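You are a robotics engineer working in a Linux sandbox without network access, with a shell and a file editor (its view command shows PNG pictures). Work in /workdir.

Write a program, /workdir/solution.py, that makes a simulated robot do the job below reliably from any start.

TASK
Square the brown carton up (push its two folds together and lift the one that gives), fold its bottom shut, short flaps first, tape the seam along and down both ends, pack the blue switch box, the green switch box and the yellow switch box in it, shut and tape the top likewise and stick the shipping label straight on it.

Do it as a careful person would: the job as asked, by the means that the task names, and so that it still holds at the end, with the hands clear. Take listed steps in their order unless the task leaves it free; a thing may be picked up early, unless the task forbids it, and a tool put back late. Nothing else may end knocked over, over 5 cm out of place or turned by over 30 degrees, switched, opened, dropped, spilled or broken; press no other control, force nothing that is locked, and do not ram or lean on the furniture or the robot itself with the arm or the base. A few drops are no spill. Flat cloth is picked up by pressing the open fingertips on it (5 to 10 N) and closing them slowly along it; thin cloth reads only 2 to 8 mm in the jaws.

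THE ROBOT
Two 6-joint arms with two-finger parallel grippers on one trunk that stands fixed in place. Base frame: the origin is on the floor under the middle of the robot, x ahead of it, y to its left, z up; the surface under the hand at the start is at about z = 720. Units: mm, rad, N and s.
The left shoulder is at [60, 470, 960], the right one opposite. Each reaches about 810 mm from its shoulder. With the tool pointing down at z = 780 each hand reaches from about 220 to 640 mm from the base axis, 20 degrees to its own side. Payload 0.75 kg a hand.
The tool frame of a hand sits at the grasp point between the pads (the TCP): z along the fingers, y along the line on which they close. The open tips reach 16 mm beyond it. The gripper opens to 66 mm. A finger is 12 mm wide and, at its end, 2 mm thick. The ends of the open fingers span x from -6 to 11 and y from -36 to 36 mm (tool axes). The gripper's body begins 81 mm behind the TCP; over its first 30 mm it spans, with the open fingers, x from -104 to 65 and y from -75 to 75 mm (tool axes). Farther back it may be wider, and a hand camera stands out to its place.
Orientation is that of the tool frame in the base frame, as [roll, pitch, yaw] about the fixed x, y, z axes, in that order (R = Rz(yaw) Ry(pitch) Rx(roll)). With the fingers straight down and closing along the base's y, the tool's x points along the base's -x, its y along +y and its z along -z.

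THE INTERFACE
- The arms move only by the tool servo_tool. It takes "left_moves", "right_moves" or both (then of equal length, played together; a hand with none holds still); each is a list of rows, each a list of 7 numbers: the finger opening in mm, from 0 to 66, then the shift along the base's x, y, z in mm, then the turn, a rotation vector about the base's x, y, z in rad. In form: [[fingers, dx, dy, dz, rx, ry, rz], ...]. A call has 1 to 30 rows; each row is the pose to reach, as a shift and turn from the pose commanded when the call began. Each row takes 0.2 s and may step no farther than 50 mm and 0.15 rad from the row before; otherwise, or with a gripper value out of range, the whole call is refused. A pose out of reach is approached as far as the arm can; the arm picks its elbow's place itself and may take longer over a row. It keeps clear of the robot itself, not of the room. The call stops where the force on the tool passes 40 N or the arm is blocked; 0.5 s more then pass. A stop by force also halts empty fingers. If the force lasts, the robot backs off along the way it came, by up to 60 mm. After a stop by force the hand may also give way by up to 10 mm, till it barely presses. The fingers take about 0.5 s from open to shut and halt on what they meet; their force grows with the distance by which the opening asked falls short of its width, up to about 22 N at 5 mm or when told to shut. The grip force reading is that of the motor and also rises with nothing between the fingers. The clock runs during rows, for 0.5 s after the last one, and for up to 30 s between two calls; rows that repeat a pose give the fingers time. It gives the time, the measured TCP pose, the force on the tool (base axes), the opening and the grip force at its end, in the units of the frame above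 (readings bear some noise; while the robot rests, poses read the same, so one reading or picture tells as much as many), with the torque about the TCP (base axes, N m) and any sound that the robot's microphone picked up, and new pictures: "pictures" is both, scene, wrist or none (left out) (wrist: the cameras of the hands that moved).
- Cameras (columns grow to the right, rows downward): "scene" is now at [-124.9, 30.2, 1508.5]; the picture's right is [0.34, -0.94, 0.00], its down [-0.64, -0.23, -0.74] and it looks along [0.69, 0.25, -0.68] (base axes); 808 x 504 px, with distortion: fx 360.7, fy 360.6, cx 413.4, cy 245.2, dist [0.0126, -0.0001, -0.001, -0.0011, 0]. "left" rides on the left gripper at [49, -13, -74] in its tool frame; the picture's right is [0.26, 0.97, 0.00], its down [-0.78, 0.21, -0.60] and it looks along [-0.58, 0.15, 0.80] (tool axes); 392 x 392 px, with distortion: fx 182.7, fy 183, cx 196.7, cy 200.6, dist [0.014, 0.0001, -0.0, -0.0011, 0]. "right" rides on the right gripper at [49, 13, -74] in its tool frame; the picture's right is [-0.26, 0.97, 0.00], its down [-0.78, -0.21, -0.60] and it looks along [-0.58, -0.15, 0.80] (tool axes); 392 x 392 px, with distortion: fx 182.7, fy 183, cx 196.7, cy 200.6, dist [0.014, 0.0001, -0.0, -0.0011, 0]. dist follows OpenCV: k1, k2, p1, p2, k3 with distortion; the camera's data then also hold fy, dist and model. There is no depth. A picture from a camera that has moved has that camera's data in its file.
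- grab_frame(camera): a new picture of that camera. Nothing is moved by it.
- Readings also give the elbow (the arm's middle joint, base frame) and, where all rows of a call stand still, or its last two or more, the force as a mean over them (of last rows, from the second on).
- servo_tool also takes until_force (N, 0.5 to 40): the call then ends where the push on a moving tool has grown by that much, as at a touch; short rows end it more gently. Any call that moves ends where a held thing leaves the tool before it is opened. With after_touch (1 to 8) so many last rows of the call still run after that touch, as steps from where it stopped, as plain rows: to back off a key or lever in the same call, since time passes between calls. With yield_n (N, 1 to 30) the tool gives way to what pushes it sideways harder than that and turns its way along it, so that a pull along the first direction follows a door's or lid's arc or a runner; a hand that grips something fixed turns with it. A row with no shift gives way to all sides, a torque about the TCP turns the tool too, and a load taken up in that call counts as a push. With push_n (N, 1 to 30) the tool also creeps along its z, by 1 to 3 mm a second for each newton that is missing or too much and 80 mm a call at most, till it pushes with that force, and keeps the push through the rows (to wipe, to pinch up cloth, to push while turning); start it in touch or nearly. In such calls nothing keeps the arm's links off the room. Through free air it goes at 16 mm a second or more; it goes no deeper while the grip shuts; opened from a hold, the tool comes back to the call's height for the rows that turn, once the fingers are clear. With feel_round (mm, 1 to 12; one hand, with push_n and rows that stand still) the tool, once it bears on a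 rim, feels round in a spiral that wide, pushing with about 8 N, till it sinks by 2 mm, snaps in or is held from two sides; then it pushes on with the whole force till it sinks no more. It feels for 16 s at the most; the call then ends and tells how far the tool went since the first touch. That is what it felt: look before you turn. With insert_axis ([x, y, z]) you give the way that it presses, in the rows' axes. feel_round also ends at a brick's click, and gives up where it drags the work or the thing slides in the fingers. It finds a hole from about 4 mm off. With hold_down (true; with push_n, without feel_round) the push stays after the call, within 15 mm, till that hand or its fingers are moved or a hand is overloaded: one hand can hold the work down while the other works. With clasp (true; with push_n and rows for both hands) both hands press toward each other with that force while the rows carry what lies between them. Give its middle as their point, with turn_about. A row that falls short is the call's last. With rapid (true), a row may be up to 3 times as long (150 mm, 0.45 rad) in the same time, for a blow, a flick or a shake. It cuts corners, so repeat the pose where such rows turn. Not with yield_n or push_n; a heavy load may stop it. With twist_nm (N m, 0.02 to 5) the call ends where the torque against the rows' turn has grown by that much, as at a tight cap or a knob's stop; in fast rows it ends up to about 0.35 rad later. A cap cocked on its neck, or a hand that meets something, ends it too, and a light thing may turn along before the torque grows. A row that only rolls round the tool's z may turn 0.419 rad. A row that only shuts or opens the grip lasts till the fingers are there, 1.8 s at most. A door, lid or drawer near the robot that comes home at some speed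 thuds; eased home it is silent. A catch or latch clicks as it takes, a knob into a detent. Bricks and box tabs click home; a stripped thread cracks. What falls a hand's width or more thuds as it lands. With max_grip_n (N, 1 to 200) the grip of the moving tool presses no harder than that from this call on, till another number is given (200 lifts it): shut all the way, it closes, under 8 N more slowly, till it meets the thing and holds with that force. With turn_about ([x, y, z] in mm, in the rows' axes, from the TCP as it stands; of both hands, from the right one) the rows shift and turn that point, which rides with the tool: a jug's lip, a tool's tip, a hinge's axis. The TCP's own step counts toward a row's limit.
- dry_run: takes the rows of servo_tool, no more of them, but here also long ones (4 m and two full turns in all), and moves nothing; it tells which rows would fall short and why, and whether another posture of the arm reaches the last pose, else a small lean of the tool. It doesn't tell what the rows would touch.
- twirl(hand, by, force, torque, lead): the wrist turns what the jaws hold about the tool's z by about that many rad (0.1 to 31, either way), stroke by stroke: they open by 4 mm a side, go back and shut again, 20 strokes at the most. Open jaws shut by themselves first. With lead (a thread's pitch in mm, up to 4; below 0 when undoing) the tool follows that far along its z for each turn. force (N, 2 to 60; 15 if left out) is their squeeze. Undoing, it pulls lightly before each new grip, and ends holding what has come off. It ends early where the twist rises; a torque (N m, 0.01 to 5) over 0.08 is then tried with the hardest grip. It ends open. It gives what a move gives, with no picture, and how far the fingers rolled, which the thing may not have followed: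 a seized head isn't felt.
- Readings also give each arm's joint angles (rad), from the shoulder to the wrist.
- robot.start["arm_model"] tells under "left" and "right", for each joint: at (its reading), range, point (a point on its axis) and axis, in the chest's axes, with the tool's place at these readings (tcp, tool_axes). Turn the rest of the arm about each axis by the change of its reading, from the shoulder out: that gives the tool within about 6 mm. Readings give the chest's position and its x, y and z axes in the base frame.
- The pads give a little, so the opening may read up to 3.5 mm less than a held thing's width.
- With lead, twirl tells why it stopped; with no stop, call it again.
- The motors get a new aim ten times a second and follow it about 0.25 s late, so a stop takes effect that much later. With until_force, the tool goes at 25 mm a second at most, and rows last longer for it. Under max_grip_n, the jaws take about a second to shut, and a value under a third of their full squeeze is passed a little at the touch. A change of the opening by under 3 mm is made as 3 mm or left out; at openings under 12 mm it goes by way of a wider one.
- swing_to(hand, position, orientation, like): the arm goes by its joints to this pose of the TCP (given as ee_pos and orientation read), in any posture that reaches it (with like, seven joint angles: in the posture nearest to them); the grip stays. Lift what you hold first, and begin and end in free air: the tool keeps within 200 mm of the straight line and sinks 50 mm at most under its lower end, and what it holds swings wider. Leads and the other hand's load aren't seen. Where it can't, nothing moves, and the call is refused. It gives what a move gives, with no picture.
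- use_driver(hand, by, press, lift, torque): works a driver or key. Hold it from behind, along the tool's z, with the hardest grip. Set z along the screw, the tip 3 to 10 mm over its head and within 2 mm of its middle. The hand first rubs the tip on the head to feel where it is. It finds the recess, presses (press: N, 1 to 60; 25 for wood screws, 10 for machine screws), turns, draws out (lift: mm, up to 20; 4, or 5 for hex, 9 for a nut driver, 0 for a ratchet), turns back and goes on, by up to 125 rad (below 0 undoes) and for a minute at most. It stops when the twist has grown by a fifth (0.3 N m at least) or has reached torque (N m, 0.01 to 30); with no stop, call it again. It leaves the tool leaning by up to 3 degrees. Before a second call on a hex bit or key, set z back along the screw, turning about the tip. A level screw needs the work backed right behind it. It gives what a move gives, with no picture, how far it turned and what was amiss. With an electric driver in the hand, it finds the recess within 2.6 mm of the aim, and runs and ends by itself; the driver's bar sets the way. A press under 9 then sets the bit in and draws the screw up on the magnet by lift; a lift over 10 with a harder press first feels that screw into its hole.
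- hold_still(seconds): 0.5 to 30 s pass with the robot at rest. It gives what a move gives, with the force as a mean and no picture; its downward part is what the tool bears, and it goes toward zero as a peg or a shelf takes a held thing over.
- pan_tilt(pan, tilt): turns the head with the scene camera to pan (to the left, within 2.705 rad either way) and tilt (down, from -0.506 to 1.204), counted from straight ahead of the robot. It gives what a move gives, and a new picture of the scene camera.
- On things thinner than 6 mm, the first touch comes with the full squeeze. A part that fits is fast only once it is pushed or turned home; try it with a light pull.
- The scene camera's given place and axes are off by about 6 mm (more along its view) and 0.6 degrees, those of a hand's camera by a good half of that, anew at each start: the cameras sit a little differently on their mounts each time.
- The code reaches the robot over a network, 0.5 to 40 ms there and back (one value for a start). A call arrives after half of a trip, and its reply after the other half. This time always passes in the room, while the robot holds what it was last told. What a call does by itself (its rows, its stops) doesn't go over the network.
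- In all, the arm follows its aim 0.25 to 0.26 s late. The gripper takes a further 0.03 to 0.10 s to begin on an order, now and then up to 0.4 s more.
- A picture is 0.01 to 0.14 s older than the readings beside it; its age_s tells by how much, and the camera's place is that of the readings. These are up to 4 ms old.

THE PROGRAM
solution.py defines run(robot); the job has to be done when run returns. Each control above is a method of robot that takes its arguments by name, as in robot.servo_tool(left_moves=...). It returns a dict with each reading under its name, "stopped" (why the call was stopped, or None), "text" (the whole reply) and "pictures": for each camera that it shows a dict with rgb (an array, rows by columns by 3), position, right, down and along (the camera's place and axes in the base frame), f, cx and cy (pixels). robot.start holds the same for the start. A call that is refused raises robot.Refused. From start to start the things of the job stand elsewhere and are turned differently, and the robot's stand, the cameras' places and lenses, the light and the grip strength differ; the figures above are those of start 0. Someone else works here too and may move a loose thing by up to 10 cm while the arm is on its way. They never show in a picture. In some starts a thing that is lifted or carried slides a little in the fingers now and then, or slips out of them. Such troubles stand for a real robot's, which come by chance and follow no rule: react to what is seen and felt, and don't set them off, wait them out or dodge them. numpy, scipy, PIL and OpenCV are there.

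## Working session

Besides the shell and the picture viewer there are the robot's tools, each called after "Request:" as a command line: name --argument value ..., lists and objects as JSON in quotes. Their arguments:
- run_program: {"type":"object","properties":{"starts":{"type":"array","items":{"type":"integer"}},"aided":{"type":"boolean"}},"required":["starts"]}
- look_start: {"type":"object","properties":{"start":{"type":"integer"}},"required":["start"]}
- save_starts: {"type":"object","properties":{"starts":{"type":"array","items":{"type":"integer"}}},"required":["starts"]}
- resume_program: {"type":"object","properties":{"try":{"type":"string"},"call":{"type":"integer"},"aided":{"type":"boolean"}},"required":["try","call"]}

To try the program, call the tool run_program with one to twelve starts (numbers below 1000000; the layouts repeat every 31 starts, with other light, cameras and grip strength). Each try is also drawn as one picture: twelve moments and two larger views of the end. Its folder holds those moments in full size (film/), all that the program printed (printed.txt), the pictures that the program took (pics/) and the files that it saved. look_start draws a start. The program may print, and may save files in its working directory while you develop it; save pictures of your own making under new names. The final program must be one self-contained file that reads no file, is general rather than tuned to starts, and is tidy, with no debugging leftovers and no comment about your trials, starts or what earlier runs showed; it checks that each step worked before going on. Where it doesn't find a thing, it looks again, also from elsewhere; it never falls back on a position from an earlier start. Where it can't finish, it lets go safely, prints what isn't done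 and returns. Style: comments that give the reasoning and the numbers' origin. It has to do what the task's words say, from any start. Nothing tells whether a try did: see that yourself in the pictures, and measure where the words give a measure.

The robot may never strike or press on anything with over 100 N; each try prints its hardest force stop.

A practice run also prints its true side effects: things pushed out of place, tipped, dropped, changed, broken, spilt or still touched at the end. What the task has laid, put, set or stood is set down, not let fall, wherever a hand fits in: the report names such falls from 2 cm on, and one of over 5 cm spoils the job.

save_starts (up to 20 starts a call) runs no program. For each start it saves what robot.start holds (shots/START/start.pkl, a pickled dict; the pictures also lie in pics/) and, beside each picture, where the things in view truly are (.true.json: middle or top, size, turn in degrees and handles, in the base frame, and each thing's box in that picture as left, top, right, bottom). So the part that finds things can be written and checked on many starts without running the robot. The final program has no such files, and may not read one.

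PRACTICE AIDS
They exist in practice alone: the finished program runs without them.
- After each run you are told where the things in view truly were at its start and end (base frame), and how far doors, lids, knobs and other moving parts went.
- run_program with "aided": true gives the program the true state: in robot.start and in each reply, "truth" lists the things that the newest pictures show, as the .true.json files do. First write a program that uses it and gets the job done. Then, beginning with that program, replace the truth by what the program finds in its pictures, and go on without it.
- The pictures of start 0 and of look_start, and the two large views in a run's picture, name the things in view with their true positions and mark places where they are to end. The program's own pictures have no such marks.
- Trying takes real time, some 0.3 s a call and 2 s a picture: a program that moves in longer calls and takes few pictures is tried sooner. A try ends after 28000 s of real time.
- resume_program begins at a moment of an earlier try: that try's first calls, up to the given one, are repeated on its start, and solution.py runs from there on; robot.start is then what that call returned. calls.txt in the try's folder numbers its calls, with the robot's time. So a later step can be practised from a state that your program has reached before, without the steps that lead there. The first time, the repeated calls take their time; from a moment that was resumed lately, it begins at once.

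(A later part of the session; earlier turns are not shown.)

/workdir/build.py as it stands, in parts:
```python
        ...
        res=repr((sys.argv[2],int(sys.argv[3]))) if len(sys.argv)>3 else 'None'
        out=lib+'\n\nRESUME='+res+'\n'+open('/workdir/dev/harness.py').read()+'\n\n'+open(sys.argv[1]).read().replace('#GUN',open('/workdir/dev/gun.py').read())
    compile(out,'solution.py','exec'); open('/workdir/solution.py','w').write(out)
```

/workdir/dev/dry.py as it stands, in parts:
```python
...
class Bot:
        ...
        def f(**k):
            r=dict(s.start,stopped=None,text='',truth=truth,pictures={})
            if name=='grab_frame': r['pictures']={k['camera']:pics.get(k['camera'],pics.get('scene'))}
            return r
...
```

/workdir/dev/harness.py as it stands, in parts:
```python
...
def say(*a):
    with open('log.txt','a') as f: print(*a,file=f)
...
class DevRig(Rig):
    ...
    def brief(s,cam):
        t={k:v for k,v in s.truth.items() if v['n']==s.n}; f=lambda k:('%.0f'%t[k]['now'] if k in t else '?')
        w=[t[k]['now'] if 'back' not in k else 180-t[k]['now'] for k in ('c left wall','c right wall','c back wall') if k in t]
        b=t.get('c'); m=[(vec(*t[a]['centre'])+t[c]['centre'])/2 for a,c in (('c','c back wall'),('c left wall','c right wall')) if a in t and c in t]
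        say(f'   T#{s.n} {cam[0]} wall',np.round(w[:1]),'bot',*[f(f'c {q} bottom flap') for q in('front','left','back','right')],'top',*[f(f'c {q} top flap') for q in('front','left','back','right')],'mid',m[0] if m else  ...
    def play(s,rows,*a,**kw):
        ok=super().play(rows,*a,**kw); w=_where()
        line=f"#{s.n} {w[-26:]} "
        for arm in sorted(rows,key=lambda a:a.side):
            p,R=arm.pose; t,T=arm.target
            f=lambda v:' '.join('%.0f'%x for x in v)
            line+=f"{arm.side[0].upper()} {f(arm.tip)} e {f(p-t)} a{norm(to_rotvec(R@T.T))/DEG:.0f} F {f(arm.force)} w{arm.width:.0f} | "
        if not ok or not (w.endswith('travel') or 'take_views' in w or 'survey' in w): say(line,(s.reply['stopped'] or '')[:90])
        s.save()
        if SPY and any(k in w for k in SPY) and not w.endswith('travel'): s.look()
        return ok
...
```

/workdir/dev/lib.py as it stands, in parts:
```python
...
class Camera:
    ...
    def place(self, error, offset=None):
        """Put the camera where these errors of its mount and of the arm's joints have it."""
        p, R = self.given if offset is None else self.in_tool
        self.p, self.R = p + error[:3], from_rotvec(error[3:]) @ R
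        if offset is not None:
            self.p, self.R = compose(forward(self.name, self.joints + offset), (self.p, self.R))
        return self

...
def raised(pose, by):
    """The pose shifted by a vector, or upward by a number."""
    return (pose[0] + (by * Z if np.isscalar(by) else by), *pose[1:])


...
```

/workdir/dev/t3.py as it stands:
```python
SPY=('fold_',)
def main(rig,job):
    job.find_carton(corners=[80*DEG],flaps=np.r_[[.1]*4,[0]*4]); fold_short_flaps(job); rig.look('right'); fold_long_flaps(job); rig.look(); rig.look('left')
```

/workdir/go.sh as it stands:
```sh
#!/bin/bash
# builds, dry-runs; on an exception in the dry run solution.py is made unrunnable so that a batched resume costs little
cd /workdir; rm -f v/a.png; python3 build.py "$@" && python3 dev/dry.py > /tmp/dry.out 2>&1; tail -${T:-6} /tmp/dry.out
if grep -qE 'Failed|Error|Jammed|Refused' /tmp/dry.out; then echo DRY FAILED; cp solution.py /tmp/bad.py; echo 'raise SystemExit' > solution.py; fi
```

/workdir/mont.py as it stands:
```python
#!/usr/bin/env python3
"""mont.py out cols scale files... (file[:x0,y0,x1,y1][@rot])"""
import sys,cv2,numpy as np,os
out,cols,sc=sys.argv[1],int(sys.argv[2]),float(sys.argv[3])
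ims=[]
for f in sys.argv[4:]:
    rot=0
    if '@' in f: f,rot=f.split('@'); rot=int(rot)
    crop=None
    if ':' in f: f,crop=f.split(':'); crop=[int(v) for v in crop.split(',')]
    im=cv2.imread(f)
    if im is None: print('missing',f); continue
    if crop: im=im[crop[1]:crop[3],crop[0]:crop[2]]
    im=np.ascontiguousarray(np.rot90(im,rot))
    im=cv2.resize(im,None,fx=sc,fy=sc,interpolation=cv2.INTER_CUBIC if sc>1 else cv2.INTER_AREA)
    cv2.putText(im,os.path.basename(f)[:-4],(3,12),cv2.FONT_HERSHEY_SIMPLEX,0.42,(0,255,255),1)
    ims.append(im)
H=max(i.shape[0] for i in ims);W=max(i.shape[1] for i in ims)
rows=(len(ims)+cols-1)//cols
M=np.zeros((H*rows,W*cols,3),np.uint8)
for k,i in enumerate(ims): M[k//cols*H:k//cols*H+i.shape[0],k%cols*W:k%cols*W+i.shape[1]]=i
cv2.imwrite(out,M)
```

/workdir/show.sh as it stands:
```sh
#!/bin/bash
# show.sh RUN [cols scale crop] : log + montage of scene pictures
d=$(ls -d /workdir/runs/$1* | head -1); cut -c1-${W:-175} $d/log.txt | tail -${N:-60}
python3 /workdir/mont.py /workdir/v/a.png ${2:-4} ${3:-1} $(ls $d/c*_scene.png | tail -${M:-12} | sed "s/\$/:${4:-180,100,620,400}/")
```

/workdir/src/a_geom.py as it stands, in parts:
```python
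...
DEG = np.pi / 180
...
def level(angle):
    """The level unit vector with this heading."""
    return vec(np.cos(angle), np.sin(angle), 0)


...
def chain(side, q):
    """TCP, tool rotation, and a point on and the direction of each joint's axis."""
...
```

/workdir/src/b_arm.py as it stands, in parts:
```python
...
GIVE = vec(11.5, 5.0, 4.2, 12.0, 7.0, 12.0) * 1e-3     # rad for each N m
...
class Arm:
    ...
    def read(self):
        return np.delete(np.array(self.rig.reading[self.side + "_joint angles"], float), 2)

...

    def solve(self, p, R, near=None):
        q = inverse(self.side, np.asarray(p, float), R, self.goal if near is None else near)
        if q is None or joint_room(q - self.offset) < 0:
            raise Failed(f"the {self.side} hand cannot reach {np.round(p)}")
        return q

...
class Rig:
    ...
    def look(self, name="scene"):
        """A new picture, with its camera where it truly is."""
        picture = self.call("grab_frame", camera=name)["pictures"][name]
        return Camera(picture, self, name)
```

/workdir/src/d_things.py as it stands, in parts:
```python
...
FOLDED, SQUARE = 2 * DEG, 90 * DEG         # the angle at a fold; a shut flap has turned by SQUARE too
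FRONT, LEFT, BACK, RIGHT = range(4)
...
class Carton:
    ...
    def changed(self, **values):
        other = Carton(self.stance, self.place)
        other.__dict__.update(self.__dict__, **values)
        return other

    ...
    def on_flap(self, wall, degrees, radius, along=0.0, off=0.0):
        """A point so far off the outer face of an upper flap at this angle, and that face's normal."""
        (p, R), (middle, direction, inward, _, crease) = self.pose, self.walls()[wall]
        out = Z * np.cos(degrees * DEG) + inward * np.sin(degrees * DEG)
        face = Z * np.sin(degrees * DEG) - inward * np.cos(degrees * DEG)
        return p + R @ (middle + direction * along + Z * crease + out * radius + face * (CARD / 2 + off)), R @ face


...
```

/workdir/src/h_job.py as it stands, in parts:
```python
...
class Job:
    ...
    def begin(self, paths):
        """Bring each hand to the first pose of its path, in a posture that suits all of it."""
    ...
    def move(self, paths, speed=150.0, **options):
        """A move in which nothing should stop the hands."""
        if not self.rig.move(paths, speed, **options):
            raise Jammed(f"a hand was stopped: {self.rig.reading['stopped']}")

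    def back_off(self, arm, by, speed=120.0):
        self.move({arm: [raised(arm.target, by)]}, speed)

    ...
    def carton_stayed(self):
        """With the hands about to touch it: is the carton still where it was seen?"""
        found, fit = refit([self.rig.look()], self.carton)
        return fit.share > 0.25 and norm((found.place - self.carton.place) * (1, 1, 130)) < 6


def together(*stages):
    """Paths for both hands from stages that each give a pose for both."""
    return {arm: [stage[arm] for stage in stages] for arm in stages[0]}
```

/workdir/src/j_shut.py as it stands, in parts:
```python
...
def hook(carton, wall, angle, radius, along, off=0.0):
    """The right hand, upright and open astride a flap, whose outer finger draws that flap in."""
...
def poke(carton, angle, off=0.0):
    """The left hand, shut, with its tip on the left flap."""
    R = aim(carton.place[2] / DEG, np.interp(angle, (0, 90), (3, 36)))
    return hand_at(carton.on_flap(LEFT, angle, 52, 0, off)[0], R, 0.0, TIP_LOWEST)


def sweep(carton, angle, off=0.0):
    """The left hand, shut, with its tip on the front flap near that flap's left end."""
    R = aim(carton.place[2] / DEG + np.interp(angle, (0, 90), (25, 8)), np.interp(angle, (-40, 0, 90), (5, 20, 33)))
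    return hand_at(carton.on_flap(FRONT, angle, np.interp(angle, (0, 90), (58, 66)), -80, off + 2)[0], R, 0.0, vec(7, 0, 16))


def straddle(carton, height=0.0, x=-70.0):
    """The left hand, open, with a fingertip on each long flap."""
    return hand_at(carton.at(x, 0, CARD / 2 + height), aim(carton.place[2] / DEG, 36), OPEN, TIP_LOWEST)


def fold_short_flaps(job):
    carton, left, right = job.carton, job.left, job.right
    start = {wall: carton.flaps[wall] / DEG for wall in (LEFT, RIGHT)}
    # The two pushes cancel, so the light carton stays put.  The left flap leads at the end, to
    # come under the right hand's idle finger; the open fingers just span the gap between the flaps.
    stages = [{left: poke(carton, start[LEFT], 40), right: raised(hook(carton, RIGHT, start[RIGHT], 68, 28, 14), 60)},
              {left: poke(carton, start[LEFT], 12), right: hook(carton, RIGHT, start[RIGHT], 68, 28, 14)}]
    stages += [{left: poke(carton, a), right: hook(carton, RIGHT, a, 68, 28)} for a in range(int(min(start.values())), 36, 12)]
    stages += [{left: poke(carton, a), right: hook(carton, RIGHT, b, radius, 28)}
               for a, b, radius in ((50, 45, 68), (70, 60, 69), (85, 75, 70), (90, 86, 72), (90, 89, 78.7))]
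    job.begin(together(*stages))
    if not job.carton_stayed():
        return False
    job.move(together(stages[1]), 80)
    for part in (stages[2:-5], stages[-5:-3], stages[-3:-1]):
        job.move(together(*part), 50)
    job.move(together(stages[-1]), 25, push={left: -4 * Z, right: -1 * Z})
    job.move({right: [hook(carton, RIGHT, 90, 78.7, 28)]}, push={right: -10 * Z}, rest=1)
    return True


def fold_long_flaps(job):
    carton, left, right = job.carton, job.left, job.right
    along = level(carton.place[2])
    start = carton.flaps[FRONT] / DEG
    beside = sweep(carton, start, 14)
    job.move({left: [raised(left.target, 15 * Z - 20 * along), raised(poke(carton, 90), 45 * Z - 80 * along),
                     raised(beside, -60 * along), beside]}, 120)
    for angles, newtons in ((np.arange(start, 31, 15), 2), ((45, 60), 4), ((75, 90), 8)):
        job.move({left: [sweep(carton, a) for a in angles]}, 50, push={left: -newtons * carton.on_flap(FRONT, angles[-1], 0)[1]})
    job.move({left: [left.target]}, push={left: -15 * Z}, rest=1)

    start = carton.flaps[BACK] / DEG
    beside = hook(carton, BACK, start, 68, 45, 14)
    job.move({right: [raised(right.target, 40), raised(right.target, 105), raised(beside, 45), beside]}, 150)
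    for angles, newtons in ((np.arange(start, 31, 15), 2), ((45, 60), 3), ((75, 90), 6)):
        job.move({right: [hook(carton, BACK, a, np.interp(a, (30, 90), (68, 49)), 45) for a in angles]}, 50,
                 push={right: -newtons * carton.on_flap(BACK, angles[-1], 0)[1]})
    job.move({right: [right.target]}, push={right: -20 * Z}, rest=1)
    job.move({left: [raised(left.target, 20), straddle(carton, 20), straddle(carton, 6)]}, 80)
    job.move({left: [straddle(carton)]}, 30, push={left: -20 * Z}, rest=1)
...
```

```bash
cd /workdir; N=50 W=170 M=20 ./show.sh 057 5 0.8 340,60,620,330
```

```text
   T#91 s wall [84.] bot 0 ? -6 0 top 1 ? ? -0 mid ? yaw -60 tilt 90
     found inverted [ 398.4 -218.4  -60. ] corner 83 flaps [-2. -1. -6.  1.] share 0.80
#93 fold_short_flaps.begin L 323 -82 954 e -3 0 -1 a0 F -1 2 0 w0 |  
   T#94 s wall [84.] bot 0 0 -6 0 top 1 0 2 ? mid [ 390.5 -217.   851. ] yaw -60 tilt 90
#96 fold_short_flaps.begin R 469 -286 1026 e 0 2 -1 a0 F -4 -2 -1 w66 |  
   T#97 s wall [84.] bot 0 0 -6 0 top 1 0 2 ? mid [ 390.5 -217.   851. ] yaw -60 tilt 90
   T#98 s wall [84.] bot 0 0 -6 0 top 1 0 2 ? mid [ 390.5 -217.   851. ] yaw -60 tilt 90
#99 fold_short_flaps L 334 -107 955 e -3 1 -1 a0 F -2 2 2 w0 | R 470 -287 965 e 1 2 -2 a0 F -0 -0 2 w66 |  
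   T#100 s wall [84.] bot 0 0 -6 0 top ? 0 2 -0 mid [ 390.5 -217.   851. ] yaw -60 tilt 90
#101 fold_short_flaps L 353 -150 951 e -2 -1 4 a1 F -4 7 3 w0 | R 456 -254 955 e 7 -13 0 a1 F 1 -4 3 w66 |  
   T#102 s wall [90.] bot 0 25 -6 27 top ? 0 1 -0 mid [ 396.5 -227.5  851. ] yaw -58 tilt 90
#103 fold_short_flaps L 365 -169 932 e 2 -0 9 a1 F -1 4 6 w0 | R 447 -232 936 e 6 -10 2 a1 F 2 -3 3 w66 |  
   T#104 s wall [89.] bot 0 58 -6 55 top ? 0 2 -0 mid [ 398.5 -226.   851. ] yaw -58 tilt 90
#105 fold_short_flaps L 368 -173 915 e 3 -1 10 a1 F -2 4 5 w0 | R 441 -218 907 e 5 -8 2 a1 F 1 -2 4 w66 |  
   T#106 s wall [89.] bot 0 77 -6 83 top ? 0 2 -0 mid [ 399.  -223.5  851. ] yaw -56 tilt 90
#107 fold_short_flaps L 367 -173 904 e 2 -0 -0 a0 F -0 1 5 w0 | R 438 -211 900 e 5 -8 -1 a1 F -0 -4 3 w66 |  
   T#108 s wall [90.] bot 0 90 -6 90 top 0 0 2 -0 mid [ 399. -222.  851.] yaw -56 tilt 90
#109 fold_short_flaps R 435 -211 889 e 3 -8 -11 a1 F 2 -1 4 w66 |  
   T#110 s wall [90.] bot 0 91 -6 98 top 2 0 1 -0 mid [ 398. -223.  851.] yaw -56 tilt 90
   T#111 r wall [90.] bot 0 91 -6 98 top ? 0 1 -0 mid [ 398. -223.  851.] yaw -56 tilt 90
#112 fold_long_flaps L 267 -194 963 e 0 -2 0 a0 F -1 2 1 w0 |  
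   T#113 s wall [90.] bot 0 93 -6 99 top 2 ? 0 -0 mid [ 397.5 -223.   851. ] yaw -56 tilt 90
#114 fold_long_flaps L 285 -177 958 e -21 -6 -3 a2 F -3 -6 -1 w0 |  
   T#115 s wall [90.] bot 9 91 -6 99 top 2 ? 0 -0 mid [ 397.5 -219.   851.5] yaw -58 tilt 90
#116 fold_long_flaps L 298 -171 954 e -33 -14 13 a3 F -7 -2 6 w0 |  
   T#117 s wall [91.] bot 21 90 -6 99 top -0 ? 2 -0 mid [ 400.5 -218.5  851. ] yaw -59 tilt 90
#118 fold_long_flaps L 295 -172 924 e -46 -21 14 a5 F -8 1 18 w0 |  
   T#119 s wall [92.] bot 25 88 -6 100 top -2 0 4 ? mid [ 403.5 -215.   851. ] yaw -62 tilt 90
#120 fold_long_flaps L 296 -164 884 e -45 -13 -25 a5 F -7 -2 11 w0 |  
   T#121 s wall [92.] bot 10 84 -6 99 top -4 0 6 ? mid [ 414. -211.  851.] yaw -65 tilt 90
#122 fold_long_flaps R 488 -231 974 e 0 -1 5 a0 F 3 2 1 w66 |  
   T#123 s wall [91.] bot 7 60 -6 76 top -1 0 2 ? mid [ 445.5 -197.5  851. ] yaw -77 tilt 90
#124 fold_long_flaps R 443 -257 964 e -2 -2 -0 a0 F 4 2 0 w66 |  
   T#125 s wall [91.] bot 7 60 -6 76 top -1 0 2 ? mid [ 445.5 -197.5  851. ] yaw -77 tilt 90
#126 fold_long_flaps R 423 -268 932 e -1 -1 -1 a1 F 4 3 2 w66 |  
   T#127 s wall [90.] bot 4 56 -6 67 top 1 0 1 ? mid [ 430.5 -213.   852. ] yaw -84 tilt 89
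#128 fold_long_flaps R 423 -267 897 e -2 -1 -7 a1 F -1 -0 4 w66 |  
   T#129 s wall [89.] bot 3 54 -6 92 top 1 0 2 ? mid [ 429.  -219.5  851. ] yaw -87 tilt 90
#130 fold_long_flaps R 420 -268 890 e -4 -2 -13 a2 F 1 1 19 w66 |  
   T#131 s wall [90.] bot 4 54 -6 100 top 2 0 1 ? mid [ 428.  -219.5  851.5] yaw -87 tilt 90
#132 fold_long_flaps L 360 -162 916 e -5 -1 2 a1 F -1 1 3 w66 |  
   T#133 s wall [92.] bot 7 53 -6 101 top 10 0 1 -0 mid [ 446.5 -245.5  854. ] yaw -108 tilt 87
#134 fold_long_flaps L 357 -140 840 e -7 20 -67 a7 F 1 0 1 w66 |  
   T#135 s wall [92.] bot 7 53 -6 101 top 10 ? 1 -0 mid [ 446.5 -245.5  854. ] yaw -108 tilt 87
#136 fold_long_flaps.back_off R 424 -266 975 e -2 1 1 a0 F -0 0 -2 w66 |  
   T#137 s wall [91.] bot 5 52 -6 72 top 2 ? 1 -0 mid [ 446. -244.  851.] yaw -110 tilt 90
   T#138 s wall [91.] bot 5 52 -6 72 top 2 ? 1 -0 mid [ 446. -244.  851.] yaw -110 tilt 90
   T#139 l wall [91.] bot 5 52 -6 72 top 2 0 1 ? mid [ 446. -244.  851.] yaw -110 tilt 90
calls 139 sim 196 real 95 cpu 2
```

View /workdir/v/a.png

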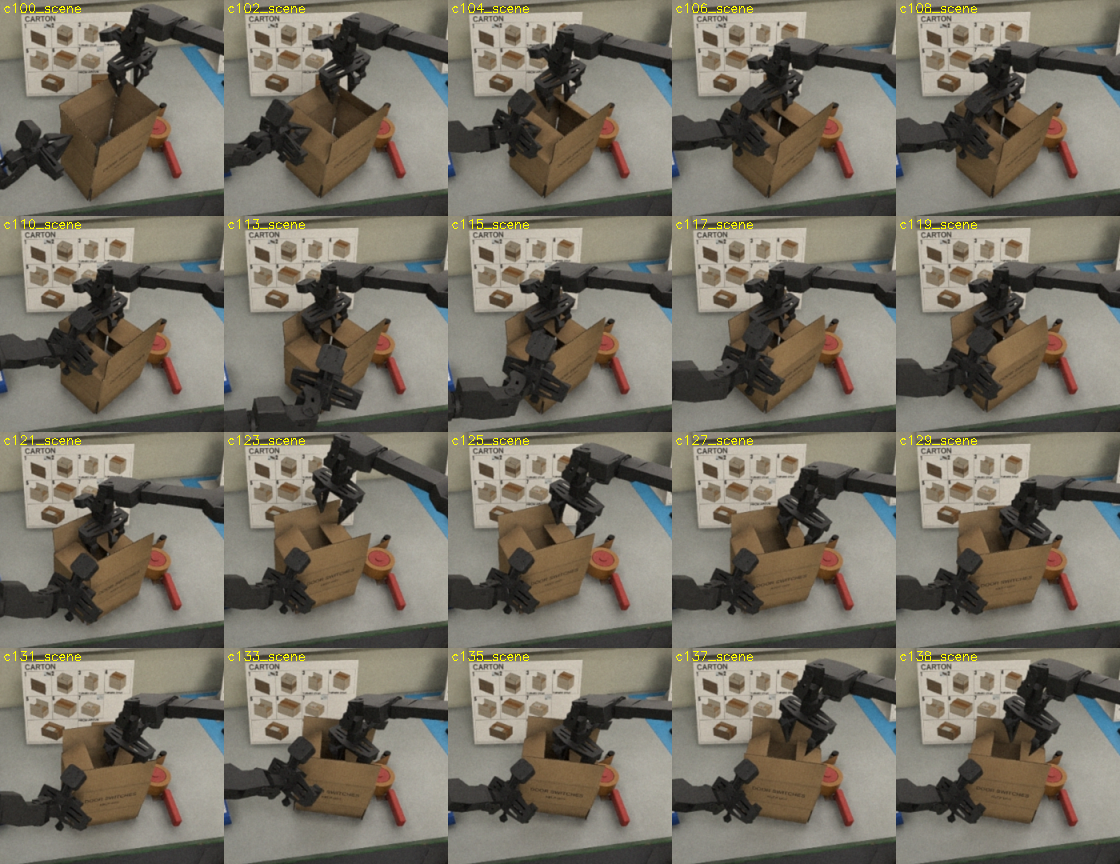

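```bash
cd /workdir; grep -l "def pinch(b,inn,up,op,off=0,dip=35)" runs/*/solution.py; python3 mont.py v/a.png 3 2.2 runs/057_start1/c113_scene.png:370,100,570,320 runs/057_start1/c115_scene.png:370,100,570,320 runs/057_start1/c119_scene.png:370,100,570,320; d=$(dirname $(grep -l "def pinch(b,inn,up,op,off=0,dip=35)" runs/*/solution.py | tail -1)); cut -c1-200 $d/log.txt | tail -32
```

```text
runs/038_start1/solution.py
   plan left [0.94, 0.41, 1.55, -2.1, -0.59, 1.78] 0.2
   plan right [-0.1, 0.1, 1.83, 0.71, 1.37, -1.88] 0.59
#161 L 329 -69 972 e 0 -0 -0 a -0 0 -0 F 3 -4 -0 w66 | R 427 -369 982 e -1 1 0 a -0 -0 0 F 1 -0 -2 w66 |  
#162 L 329 -160 907 e 0 -0 9 a -1 -1 -0 F 0 -1 5 w40 | R 431 -274 905 e 3 -2 7 a 0 -1 0 F -1 -3 11 w0 |  
   T#163 wall [90.5] bottom FLBR 1 86 1 88 top -2 -0 ? ? ([319.0, -221.0, 851.0], -90.0, 90)
#164 L 324 -158 906 e 3 1 8 a -1 -1 0 F 5 -9 0 w2 |  
#165 L 327 -159 910 e 3 1 5 a -1 -3 -1 F -5 6 6 w3 |  
   T#166 wall [91.5] bottom FLBR 42 90 1 90 top -1 -0 ? ? ([319.0, -220.0, 856.0], -91.0, 92)
#167 R 493 -190 968 e 4 0 0 a -0 -0 -0 F 6 1 -1 w0 |  
   T#168 wall [91.7] bottom FLBR 42 89 4 88 top -1 -0 ? ? ([320.0, -220.0, 858.0], -91.0, 92)
#169 L 322 -160 910 e -2 -1 4 a -1 -2 -2 F -6 3 3 w3 | R 460 -195 964 e 5 -5 2 a 0 -0 -1 F 9 2 3 w0 |  
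   T#170 wall [91.7] bottom FLBR 44 90 24 88 top -1 -0 ? ? ([312.0, -222.0, 856.0], -93.0, 91)
#171 L 321 -161 908 e -3 -1 3 a -1 -2 -2 F -5 3 5 w3 | R 432 -193 942 e 3 -2 3 a 0 -0 -0 F 7 2 4 w0 |  
   T#172 wall [91.8] bottom FLBR 44 90 57 88 top -1 -0 ? ? ([312.0, -222.0, 855.0], -92.0, 91)
#173 L 322 -160 906 e -3 -1 1 a -1 -2 -2 F -0 -1 5 w2 | R 420 -192 909 e 2 -2 2 a 0 -0 -0 F 5 2 7 w0 |  
   T#174 wall [91.9] bottom FLBR 44 90 90 90 top -1 -0 ? ? ([313.0, -223.0, 854.0], -92.0, 90)
#175 R 409 -213 907 e -9 18 -0 a 1 -0 2 F 4 9 11 w0 |  
#176 L 376 -162 933 e -7 -1 -9 a 1 1 -1 F 0 -4 0 w66 |  
   T#177 wall [90.4] bottom FLBR 31 90 90 90 top -3 -0 ? ? ([317.0, -227.0, 851.0], -98.0, 90)
#178 L 391 -164 913 e -7 -3 -7 a 0 2 0 F -4 4 9 w66 |  
   T#179 wall [90.4] bottom FLBR 78 90 90 90 top -3 -0 ? ? ([317.0, -227.0, 851.0], -98.0, 90)
#180 L 401 -161 908 e 1 -0 -1 a -0 0 0 F 1 -0 29 w66 |  
   T#181 wall [90.4] bottom FLBR 90 90 90 90 top -3 -0 ? ? ([317.0, -227.0, 851.0], -98.0, 90)
#182 R 418 -251 987 e 1 -0 1 a -0 -0 -0 F -0 0 -2 w0 |  
   T#183 wall [90.4] bottom FLBR 90 90 90 90 top -1 -0 ? ? ([315.0, -226.0, 851.0], -98.0, 90)
real time 65 cpu 1
```

View /workdir/v/a.png

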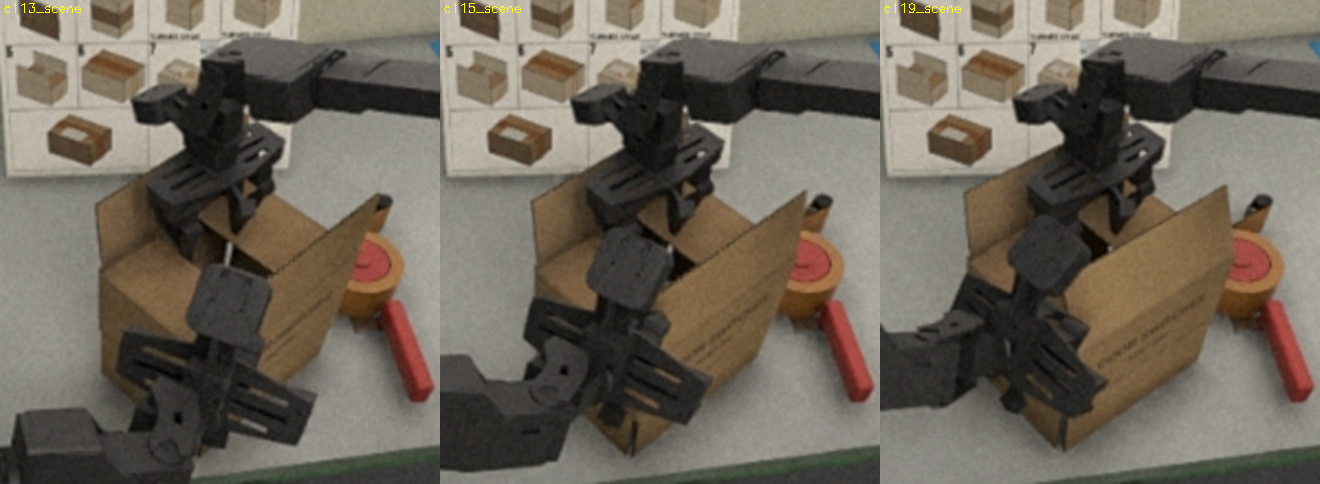

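View /workdir/runs/057_start1/c111_right.png

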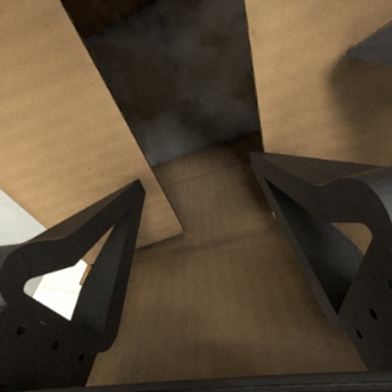

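```bash
cd /workdir; python3 - <<'E'
s=open('src/b_arm.py').read()
s=s.replace('''    def solve(self, p, R, near=None):''','''    def lag(self, way):
        """How far the pushing point has stayed behind its aim along this way, and the newtons
        that it takes to bend the arm so far."""
        (p, R), (p2, R2, points, axes) = self.pose, chain(self.side, self.goal)
        behind = (p2 - p + (R2 - R) @ self.point) @ way
        levers = (np.cross(p2 + R2 @ self.point - points, way) * axes).sum(1)
        return behind, behind / (levers ** 2 @ GIVE / 1000)

    def solve(self, p, R, near=None):''')
open('src/b_arm.py','w').write(s)
s=open('src/h_job.py').read()
s=s.replace('''    def back_off(self''','''    def bear(self, stages, newtons, most, speed=50.0):
        """Follow stages of (pose, way) for each hand against something that resists along that
        way: the push is adjusted to what keeps the soft arms from lagging.  False if they stick."""
        pushes = dict.fromkeys(stages[0], newtons)
        for stage in stages:
            for _ in range(4):
                self.move({arm: [pose] for arm, (pose, _) in stage.items()}, speed,
                          push={arm: pushes[arm] * way for arm, (_, way) in stage.items()})
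                lags = {arm: arm.lag(way) for arm, (_, way) in stage.items()}
                pushes = {arm: np.clip(pushes[arm] + 0.7 * lags[arm][1], 0, most) for arm in stage}
                say('      push',[round(v,1) for v in pushes.values()],[round(v[0]) for v in lags.values()])
                if max(behind for behind, _ in lags.values()) < 8:
                    break
            else:
                return False
        return True

    def back_off(self''')
open('src/h_job.py','w').write(s)
s=open('src/j_shut.py').read()
a=s.index('def fold_short_flaps')
s=s[:a]+'''def fold_short_flaps(job):
    carton, left, right = job.carton, job.left, job.right
    start = {wall: carton.flaps[wall] / DEG for wall in (LEFT, RIGHT)}
    approach = [{left: poke(carton, start[LEFT], 40), right: raised(hook(carton, RIGHT, start[RIGHT], 68, 28, 14), 60)},
                {left: poke(carton, start[LEFT], 12), right: hook(carton, RIGHT, start[RIGHT], 68, 28, 14)},
                {left: poke(carton, start[LEFT]), right: hook(carton, RIGHT, start[RIGHT], 68, 28)}]
    # The two pushes cancel, so the light carton stays put.  The left flap leads at the end, to
    # come under the right hand's idle finger; the open fingers just span the gap between the flaps.
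    angles = [(a, a, 68) for a in range(int(max(start.values())) + 8, 36, 12)] + [(50, 45, 68), (70, 60, 69), (86, 75, 70), (92, 90, 72)]
    stages = [{left: (poke(carton, a), -carton.on_flap(LEFT, a, 0)[1]),
               right: (hook(carton, RIGHT, b, radius, 28), -carton.on_flap(RIGHT, b, 0)[1])} for a, b, radius in angles]
    job.begin(together(*approach, *[{arm: pose for arm, (pose, _) in stage.items()} for stage in stages]))
    if not job.carton_stayed():
        return False
    job.move(together(*approach[1:]), 60)
    job.bear(stages, 2.0, 9.0)
    job.move({right: [hook(carton, RIGHT, 90, 78.7, 28)]}, 25, push={right: -2 * Z})
    job.move({right: [hook(carton, RIGHT, 98, 79.5, 28)]}, push={right: -22 * Z}, rest=1)
    return True


def fold_long_flaps(job):
    carton, left, right = job.carton, job.left, job.right
    along = level(carton.place[2])
    start = carton.flaps[FRONT] / DEG
    beside = sweep(carton, start, 14)
    job.move({left: [raised(left.target, 15 * Z - 20 * along), raised(poke(carton, 90), 45 * Z - 80 * along),
                     raised(beside, -60 * along), beside]}, 120)
    job.bear([{left: (sweep(carton, a), -carton.on_flap(FRONT, a, 0)[1])} for a in np.linspace(start + 8, 90, 7)], 3.0, 13.0)
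    job.move({left: [left.target]}, push={left: -18 * Z}, rest=1)

    start = carton.flaps[BACK] / DEG
    beside = hook(carton, BACK, start, 68, 45, 14)
    job.move({right: [raised(right.target, 40), raised(right.target, 115), raised(beside, 45), beside]}, 150)
    job.bear([{right: (hook(carton, BACK, a, np.interp(a, (30, 90), (68, 49)), 45), -carton.on_flap(BACK, a, 0)[1])}
              for a in np.linspace(start + 8, 90, 7)], 3.0, 13.0)
    job.move({right: [right.target]}, push={right: -20 * Z}, rest=1)
    job.move({left: [raised(left.target, 20), straddle(carton, 20), straddle(carton, 6)]}, 80)
    job.move({left: [straddle(carton)]}, 30, push={left: -20 * Z}, rest=1)
    job.carton = carton.changed(flaps=np.r_[[SQUARE] * 4, carton.flaps[4:]])
    job.back_off(right, 70)
'''
open('src/j_shut.py','w').write(s)
s=open('dev/harness.py').read()
s=s.replace("if SPY and any(k in w for k in SPY) and not w.endswith('travel'): s.look()","if SPY and any(k in w for k in SPY) and not w.endswith('travel') and not w.endswith('begin'): s.look()")
s=s.replace("f\"#{s.n} {w[-26:]} \"","f\"#{s.n} {w[-14:]} \"")
s=s.replace("""say(f'   T#{s.n} {cam[0]} wall',np.round(w[:1]),'bot',*[f(f'c {q} bottom flap') for q in('front','left','back','right')],'top',*[f(f'c {q} top flap') for q in('front','left','back','right')],'mid',m[0] if m else '?',('yaw %.0f tilt %s'%(b['yaw'],b['tilt'])) if b else '')""",
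"""say(f'   T#{s.n}',*['%.0f'%v for v in w[:1]],'b',*[f(f'c {q} bottom flap') for q in('front','left','back','right')],'t',*[f(f'c {q} top flap') for q in('front','left','back','right')],'@',*(['%.0f'%v for v in m[0]] if m else '?'),('y%.0f t%s'%(b['yaw'],b['tilt'])) if b else '')""")
open('dev/harness.py','w').write(s)
E
sed -i 's/^def vec/def vec/' src/a_geom.py; T=3 ./go.sh dev/t3.py 056_start1 90
```

```text
      push [np.float64(3.0)] [0]
      push [np.float64(3.0)] [0]
calls 159 sim 154 real 1 cpu 1
```

Request:
resume_program --try "056_start1" --call 90 --aided true

```text
start 1: the program ran to its end; ended at 205 s after 77 calls; force stops 0; side effects: none; picture: runs/058_start1/film.png
truly, at the start (base frame, mm): blue switch box middle [446.0, 123.0, 743.0], turned 10.0 degrees; brown carton inside top [331.0, -77.0, 803.0], turned -87.0 degrees; green switch box middle [434.0, 207.0, 743.0], turned 2.0 degrees; yellow switch box middle [428.0, 296.0, 743.0], turned 9.0 degrees; shipping label middle [609.0, 221.0, 795.0], turned -105.0 degrees; brown carton left wall middle [373.0, -44.0, 728.0], turned to 2.0 degrees (shut 90.0, open 0.0); brown carton left bottom flap middle [286.0, -49.0, 728.0], turned to 0.0 degrees (shut 90.0, open 0.0); brown carton front bottom flap middle [284.0, -80.0, 722.0], turned to 0.0 degrees (shut 90.0, open 0.0); brown carton left top flap middle [461.0, -39.0, 728.0], turned to 0.0 degrees (shut 90.0, open 0.0); brown carton front top flap middle [466.0, -69.0, 722.0], turned to 0.0 degrees (shut 90.0, open 0.0); brown carton back wall middle [385.0, -234.0, 731.0], turned to 178.0 degrees (shut 90.0, open 0.0); brown carton back bottom flap middle [293.0, -239.0, 731.0], turned to 0.0 degrees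 (shut 90.0, open 0.0); brown carton back top flap middle [476.0, -229.0, 731.0], turned to 0.0 degrees (shut 90.0, open 0.0); label feeder middle [634.0, 214.0, 757.0], turned -105.0 degrees
truly, at the end (base frame, mm): brown carton middle [377.0, -198.0, 851.0], turned -108.0 degrees; blue switch box middle [446.0, 123.0, 743.0], turned 10.0 degrees; brown carton inside top [455.0, -224.0, 896.0], turned -108.0 degrees; green switch box middle [434.0, 207.0, 743.0], turned 2.0 degrees; yellow switch box middle [428.0, 296.0, 743.0], turned 9.0 degrees; shipping label middle [609.0, 221.0, 795.0], turned -105.0 degrees; brown carton right bottom flap middle [432.0, -295.0, 909.0], turned to 74.6 degrees (shut 90.0, open 0.0); brown carton front bottom flap middle [377.0, -198.0, 943.0], turned to 0.2 degrees (shut 90.0, open 0.0); brown carton front top flap middle [378.0, -198.0, 760.0], turned to 1.7 degrees (shut 90.0, open 0.0); brown carton back bottom flap middle [532.0, -253.0, 943.0], turned to -0.4 degrees (shut 90.0, open 0.0); brown carton left wall middle [490.0, -119.0, 851.0], turned to 88.5 degrees (shut 90.0, open 0.0); brown carton left bottom flap middle [478.0, -152.0, 919.0], turned to 59.8 degrees (shut 90.0, open 0.0); brown carton right wall middle [419.0, -332.0, 851.0], turned to 88.5 degrees (shut 90.0, open 0.0); brown carton left top flap middle [490.0, -119.0, 764.0], turned to 0.0 degrees (shut 90.0, open 0.0); brown carton back wall middle [531.0, -253.0, 851.0], turned to 91.5 degrees (shut 90.0, open 0.0); brown carton right top flap middle [419.0, -332.0, 764.0], turned to -0.0 degrees (shut 90.0, open 0.0)
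truly, parts that move: brown carton left wall turns from 90 (shut) to 0 (open) degrees: 2 at the start, 2 to 92.3 on the way, 88.5 at the end; brown carton left bottom flap turns from 90 (shut) to 0 (open) degrees: 0 at the start, 0 to 103.5 on the way, 59.8 at the end; brown carton front bottom flap turns from 90 (shut) to 0 (open) degrees: 0 at the start, -1.9 to 12.5 on the way, 0.2 at the end; brown carton left top flap turns from 90 (shut) to 0 (open) degrees: 0 at the start, 0 to 0 on the way, 0 at the end; brown carton front top flap turns from 90 (shut) to 0 (open) degrees: 0 at the start, -2.5 to 8.4 on the way, 1.7 at the end; brown carton back wall turns from 90 (shut) to 0 (open) degrees: 178 at the start, 87.7 to 178 on the way, 91.5 at the end; brown carton back bottom flap turns from 90 (shut) to 0 (open) degrees: 0 at the start, -6.2 to 9.3 on the way, -0.4 at the end; brown carton back top flap turns from 90 (shut) to 0 (open) degrees: 0 at the start, -0.2 to 9.4 on the way, 0.4 at the end
```

```bash
cd /workdir; N=120 W=150 M=12 ./show.sh 058 6 0.7 340,60,620,330
```

```text
   T#91 84 b 0 ? -6 0 t 1 ? ? -0 @ ? y-60 t90
     found inverted [ 398.4 -218.4  -60.2] corner 83 flaps [-2. -1. -5.  1.] share 0.79
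#93 rt_flaps.begin L 323 -82 954 e -3 -0 -1 a0 F 0 2 2 w0 |  
#95 rt_flaps.begin R 469 -287 1026 e -0 2 -1 a0 F -4 -1 -2 w66 |  
   T#96 84 b 0 0 -6 0 t 1 0 2 ? @ 390 -217 851 y-60 t90
#97 ld_short_flaps L 340 -118 954 e -2 1 -2 a0 F -2 3 1 w0 | R 464 -274 964 e -0 1 -2 a0 F 2 -0 1 w66 |  
   T#98 84 b 0 1 -6 1 t ? 0 2 -0 @ 391 -218 851 y-60 t90
#99 ort_flaps.bear L 343 -128 953 e -2 0 -3 a0 F -3 6 3 w0 | R 462 -269 964 e 2 -2 -1 a1 F -2 -4 1 w66 |  
   T#100 87 b 0 7 -6 8 t ? 0 1 -0 @ 393 -221 851 y-60 t90
      push [np.float64(4.6), np.float64(2.4)] [1, 2]
#101 ort_flaps.bear L 348 -138 951 e -2 -0 -2 a0 F -4 9 3 w0 | R 458 -259 961 e 3 -5 -1 a1 F 0 -4 3 w66 |  
   T#102 87 b 0 18 -6 18 t ? 0 1 -0 @ 394 -222 851 y-59 t90
      push [np.float64(4.5), np.float64(3.7)] [0, 5]
#103 ort_flaps.bear L 353 -147 947 e -1 1 -1 a0 F -3 8 4 w0 | R 451 -246 955 e 1 -3 -1 a1 F 2 -3 4 w66 |  
   T#104 87 b 0 30 -6 32 t ? 0 1 -0 @ 394 -222 851 y-59 t90
      push [np.float64(4.8), np.float64(4.4)] [0, 2]
#105 ort_flaps.bear L 359 -159 938 e 0 -0 -0 a1 F -3 4 6 w0 | R 445 -234 945 e 0 -2 -2 a1 F 0 -3 4 w66 |  
   T#106 87 b 0 49 -6 46 t ? 0 2 -0 @ 394 -222 851 y-59 t90
      push [np.float64(4.6), np.float64(4.3)] [0, 0]
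#107 ort_flaps.bear L 365 -167 921 e 2 1 -2 a1 F -0 6 7 w0 | R 441 -224 931 e 1 -3 -3 a1 F 1 -2 3 w66 |  
   T#108 87 b -1 71 -6 61 t 0 0 2 ? @ 395 -222 851 y-59 t90
      push [np.float64(4.1), np.float64(3.8)] [-2, -1]
#109 ort_flaps.bear L 365 -172 908 e -0 0 -0 a0 F -1 5 6 w0 | R 438 -218 916 e 1 -4 -2 a1 F 1 -1 4 w66 |  
   T#110 88 b -2 85 -6 76 t 0 0 2 ? @ 395 -222 851 y-59 t90
      push [np.float64(4.1), np.float64(3.5)] [0, -1]
#111 ort_flaps.bear L 364 -171 897 e -1 2 -5 a0 F -2 4 4 w0 | R 437 -217 898 e 1 -7 -2 a1 F 2 -1 4 w66 |  
   T#112 88 b -2 99 -6 92 t 0 0 2 ? @ 395 -222 851 y-59 t90
      push [np.float64(3.1), np.float64(2.3)] [-5, -2]
#113 ld_short_flaps R 437 -210 898 e 4 -6 -2 a1 F -3 -4 2 w66 |  
   T#114 88 b -2 100 -6 91 t 0 0 2 ? @ 396 -218 851 y-58 t90
#115 ld_short_flaps R 425 -212 862 e -6 -8 -26 a4 F 2 -0 6 w66 |  
   T#116 90 b -2 102 -6 120 t ? 0 0 -0 @ 392 -217 851 y-58 t90
   T#117 90 b -2 102 -6 120 t ? 0 0 -0 @ 392 -217 851 y-58 t90
#118 old_long_flaps L 268 -191 963 e 1 1 -1 a0 F -0 6 1 w0 |  
   T#119 90 b -2 104 -6 120 t 2 0 0 ? @ 390 -217 851 y-58 t90
#120 ong_flaps.bear L 283 -182 962 e -4 -1 -3 a1 F -1 -8 -0 w0 |  
   T#121 90 b 6 103 -6 120 t 1 0 -0 ? @ 391 -216 852 y-59 t90
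      push [np.float64(3.5)] [4]
#122 ong_flaps.bear L 293 -176 962 e -6 -2 -2 a0 F -2 -7 0 w0 |  
   T#123 91 b 8 100 -6 121 t 1 0 0 ? @ 395 -210 852 y-62 t90
      push [np.float64(4.1)] [5]
#124 ong_flaps.bear L 298 -171 959 e -13 -3 -0 a1 F -4 -7 1 w0 |  
   T#125 92 b 10 99 -6 122 t 1 0 1 ? @ 398 -206 851 y-64 t90
      push [np.float64(5.7)] [11]
#126 ong_flaps.bear L 306 -167 956 e -6 1 -3 a1 F -3 -5 0 w0 |  
   T#127 92 b 10 98 -6 123 t 0 0 2 ? @ 401 -203 852 y-66 t90
      push [np.float64(6.0)] [2]
#128 ong_flaps.bear L 305 -166 948 e -18 -4 -2 a1 F -4 -7 3 w0 |  
   T#129 92 b 10 97 -5 123 t -0 0 2 ? @ 402 -202 851 y-66 t90
      push [np.float64(7.7)] [10]
#130 ong_flaps.bear L 307 -165 948 e -16 -4 -3 a1 F -6 -3 2 w0 |  
   T#131 92 b 11 97 -4 123 t -1 0 3 ? @ 403 -202 851 y-66 t90
      push [np.float64(9.1)] [9]
#132 ong_flaps.bear L 308 -164 947 e -15 -3 -3 a1 F -7 -2 4 w0 |  
   T#133 92 b 11 97 -3 123 t -1 0 4 ? @ 404 -201 851 y-66 t90
      push [np.float64(10.2)] [7]
#134 ong_flaps.bear L 309 -162 934 e -22 -6 -5 a2 F -7 -4 6 w0 |  
   T#135 92 b 12 97 -0 123 t -2 0 7 ? @ 408 -199 851 y-67 t90
      push [np.float64(11.3)] [6]
#136 ong_flaps.bear L 319 -154 894 e -19 -2 -30 a4 F -5 -0 4 w0 |  
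   T#137 92 b 9 94 8 124 t -2 0 9 ? @ 419 -190 851 y-72 t90
      push [np.float64(6.1)] [-26]
#138 ong_flaps.bear L 316 -157 890 e -26 -6 -19 a3 F -5 2 3 w0 |  
   T#139 92 b 8 94 8 124 t -2 0 9 ? @ 419 -190 851 y-72 t90
      push [np.float64(1.8)] [-20]
#140 old_long_flaps L 314 -151 857 e -27 -1 -52 a6 F -4 -2 4 w0 |  
   T#141 92 b 2 92 9 125 t -2 0 9 ? @ 420 -188 851 y-74 t90
#142 old_long_flaps R 488 -231 969 e 1 -0 -0 a0 F 4 2 2 w66 |  
   T#143 92 b 1 60 -0 75 t -1 0 2 ? @ 435 -183 852 y-80 t90
#144 ong_flaps.bear R 466 -243 969 e -1 -0 -1 a0 F 5 2 1 w66 |  
   T#145 91 b 1 60 -0 75 t -1 0 2 ? @ 435 -182 851 y-80 t90
      push [np.float64(2.0)] [-1]
#146 ong_flaps.bear R 451 -251 967 e -0 0 -1 a0 F 4 2 1 w66 |  
   T#147 91 b 1 60 -0 75 t -1 0 2 ? @ 435 -182 851 y-80 t90
      push [np.float64(1.6)] [-1]
#148 ong_flaps.bear R 438 -260 959 e -0 -1 -1 a0 F 4 2 -1 w66 |  
   T#149 91 b 1 60 -0 75 t -1 0 2 ? @ 434 -182 851 y-80 t90
      push [np.float64(0.9)] [-1]
#150 ong_flaps.bear R 430 -264 946 e 1 0 -0 a0 F 4 2 1 w66 |  
   T#151 91 b 1 60 -0 75 t -1 0 2 ? @ 434 -182 851 y-80 t90
      push [np.float64(1.0)] [0]
#152 ong_flaps.bear R 425 -267 934 e 1 -0 2 a0 F 3 2 1 w66 |  
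   T#153 91 b -2 60 -0 74 t -1 0 2 ? @ 434 -185 852 y-81 t89
      push [np.float64(2.0)] [2]
#154 ong_flaps.bear R 423 -268 916 e 1 -1 -1 a0 F 0 -1 3 w66 |  
   T#155 90 b -2 60 -0 75 t 0 0 1 ? @ 430 -190 852 y-84 t90
      push [np.float64(1.3)] [-1]
#156 ong_flaps.bear R 425 -266 903 e -0 0 -1 a1 F 0 2 2 w66 |  
   T#157 90 b -2 60 -0 87 t 0 0 1 ? @ 430 -191 851 y-84 t90
      push [np.float64(0.9)] [-1]
#158 old_long_flaps R 421 -269 891 e -4 -3 -13 a2 F 2 1 20 w66 |  
   T#159 90 b -1 60 -0 114 t 3 0 0 ? @ 427 -192 852 y-85 t90
#160 old_long_flaps L 360 -164 915 e -5 -3 1 a1 F -3 3 1 w66 |  
   T#161 92 b 0 60 -0 108 t 8 ? 0 -0 @ 456 -222 853 y-107 t89
#162 old_long_flaps L 359 -143 840 e -6 16 -68 a7 F -0 -0 1 w66 |  
   T#163 92 b 1 60 -0 108 t 8 ? 0 -0 @ 454 -221 853 y-107 t89
#164 flaps.back_off R 426 -267 976 e 1 -1 3 a0 F 0 1 -2 w66 |  
   T#165 88 b 0 60 -0 75 t 2 ? 0 -0 @ 454 -226 851 y-108 t90
   T#166 88 b 0 60 -0 75 t 2 ? 0 -0 @ 454 -226 851 y-108 t90
   T#167 88 b 0 60 -0 75 t 2 0 ? -0 @ 454 -226 851 y-108 t90
calls 167 sim 205 real 170 cpu 2
```

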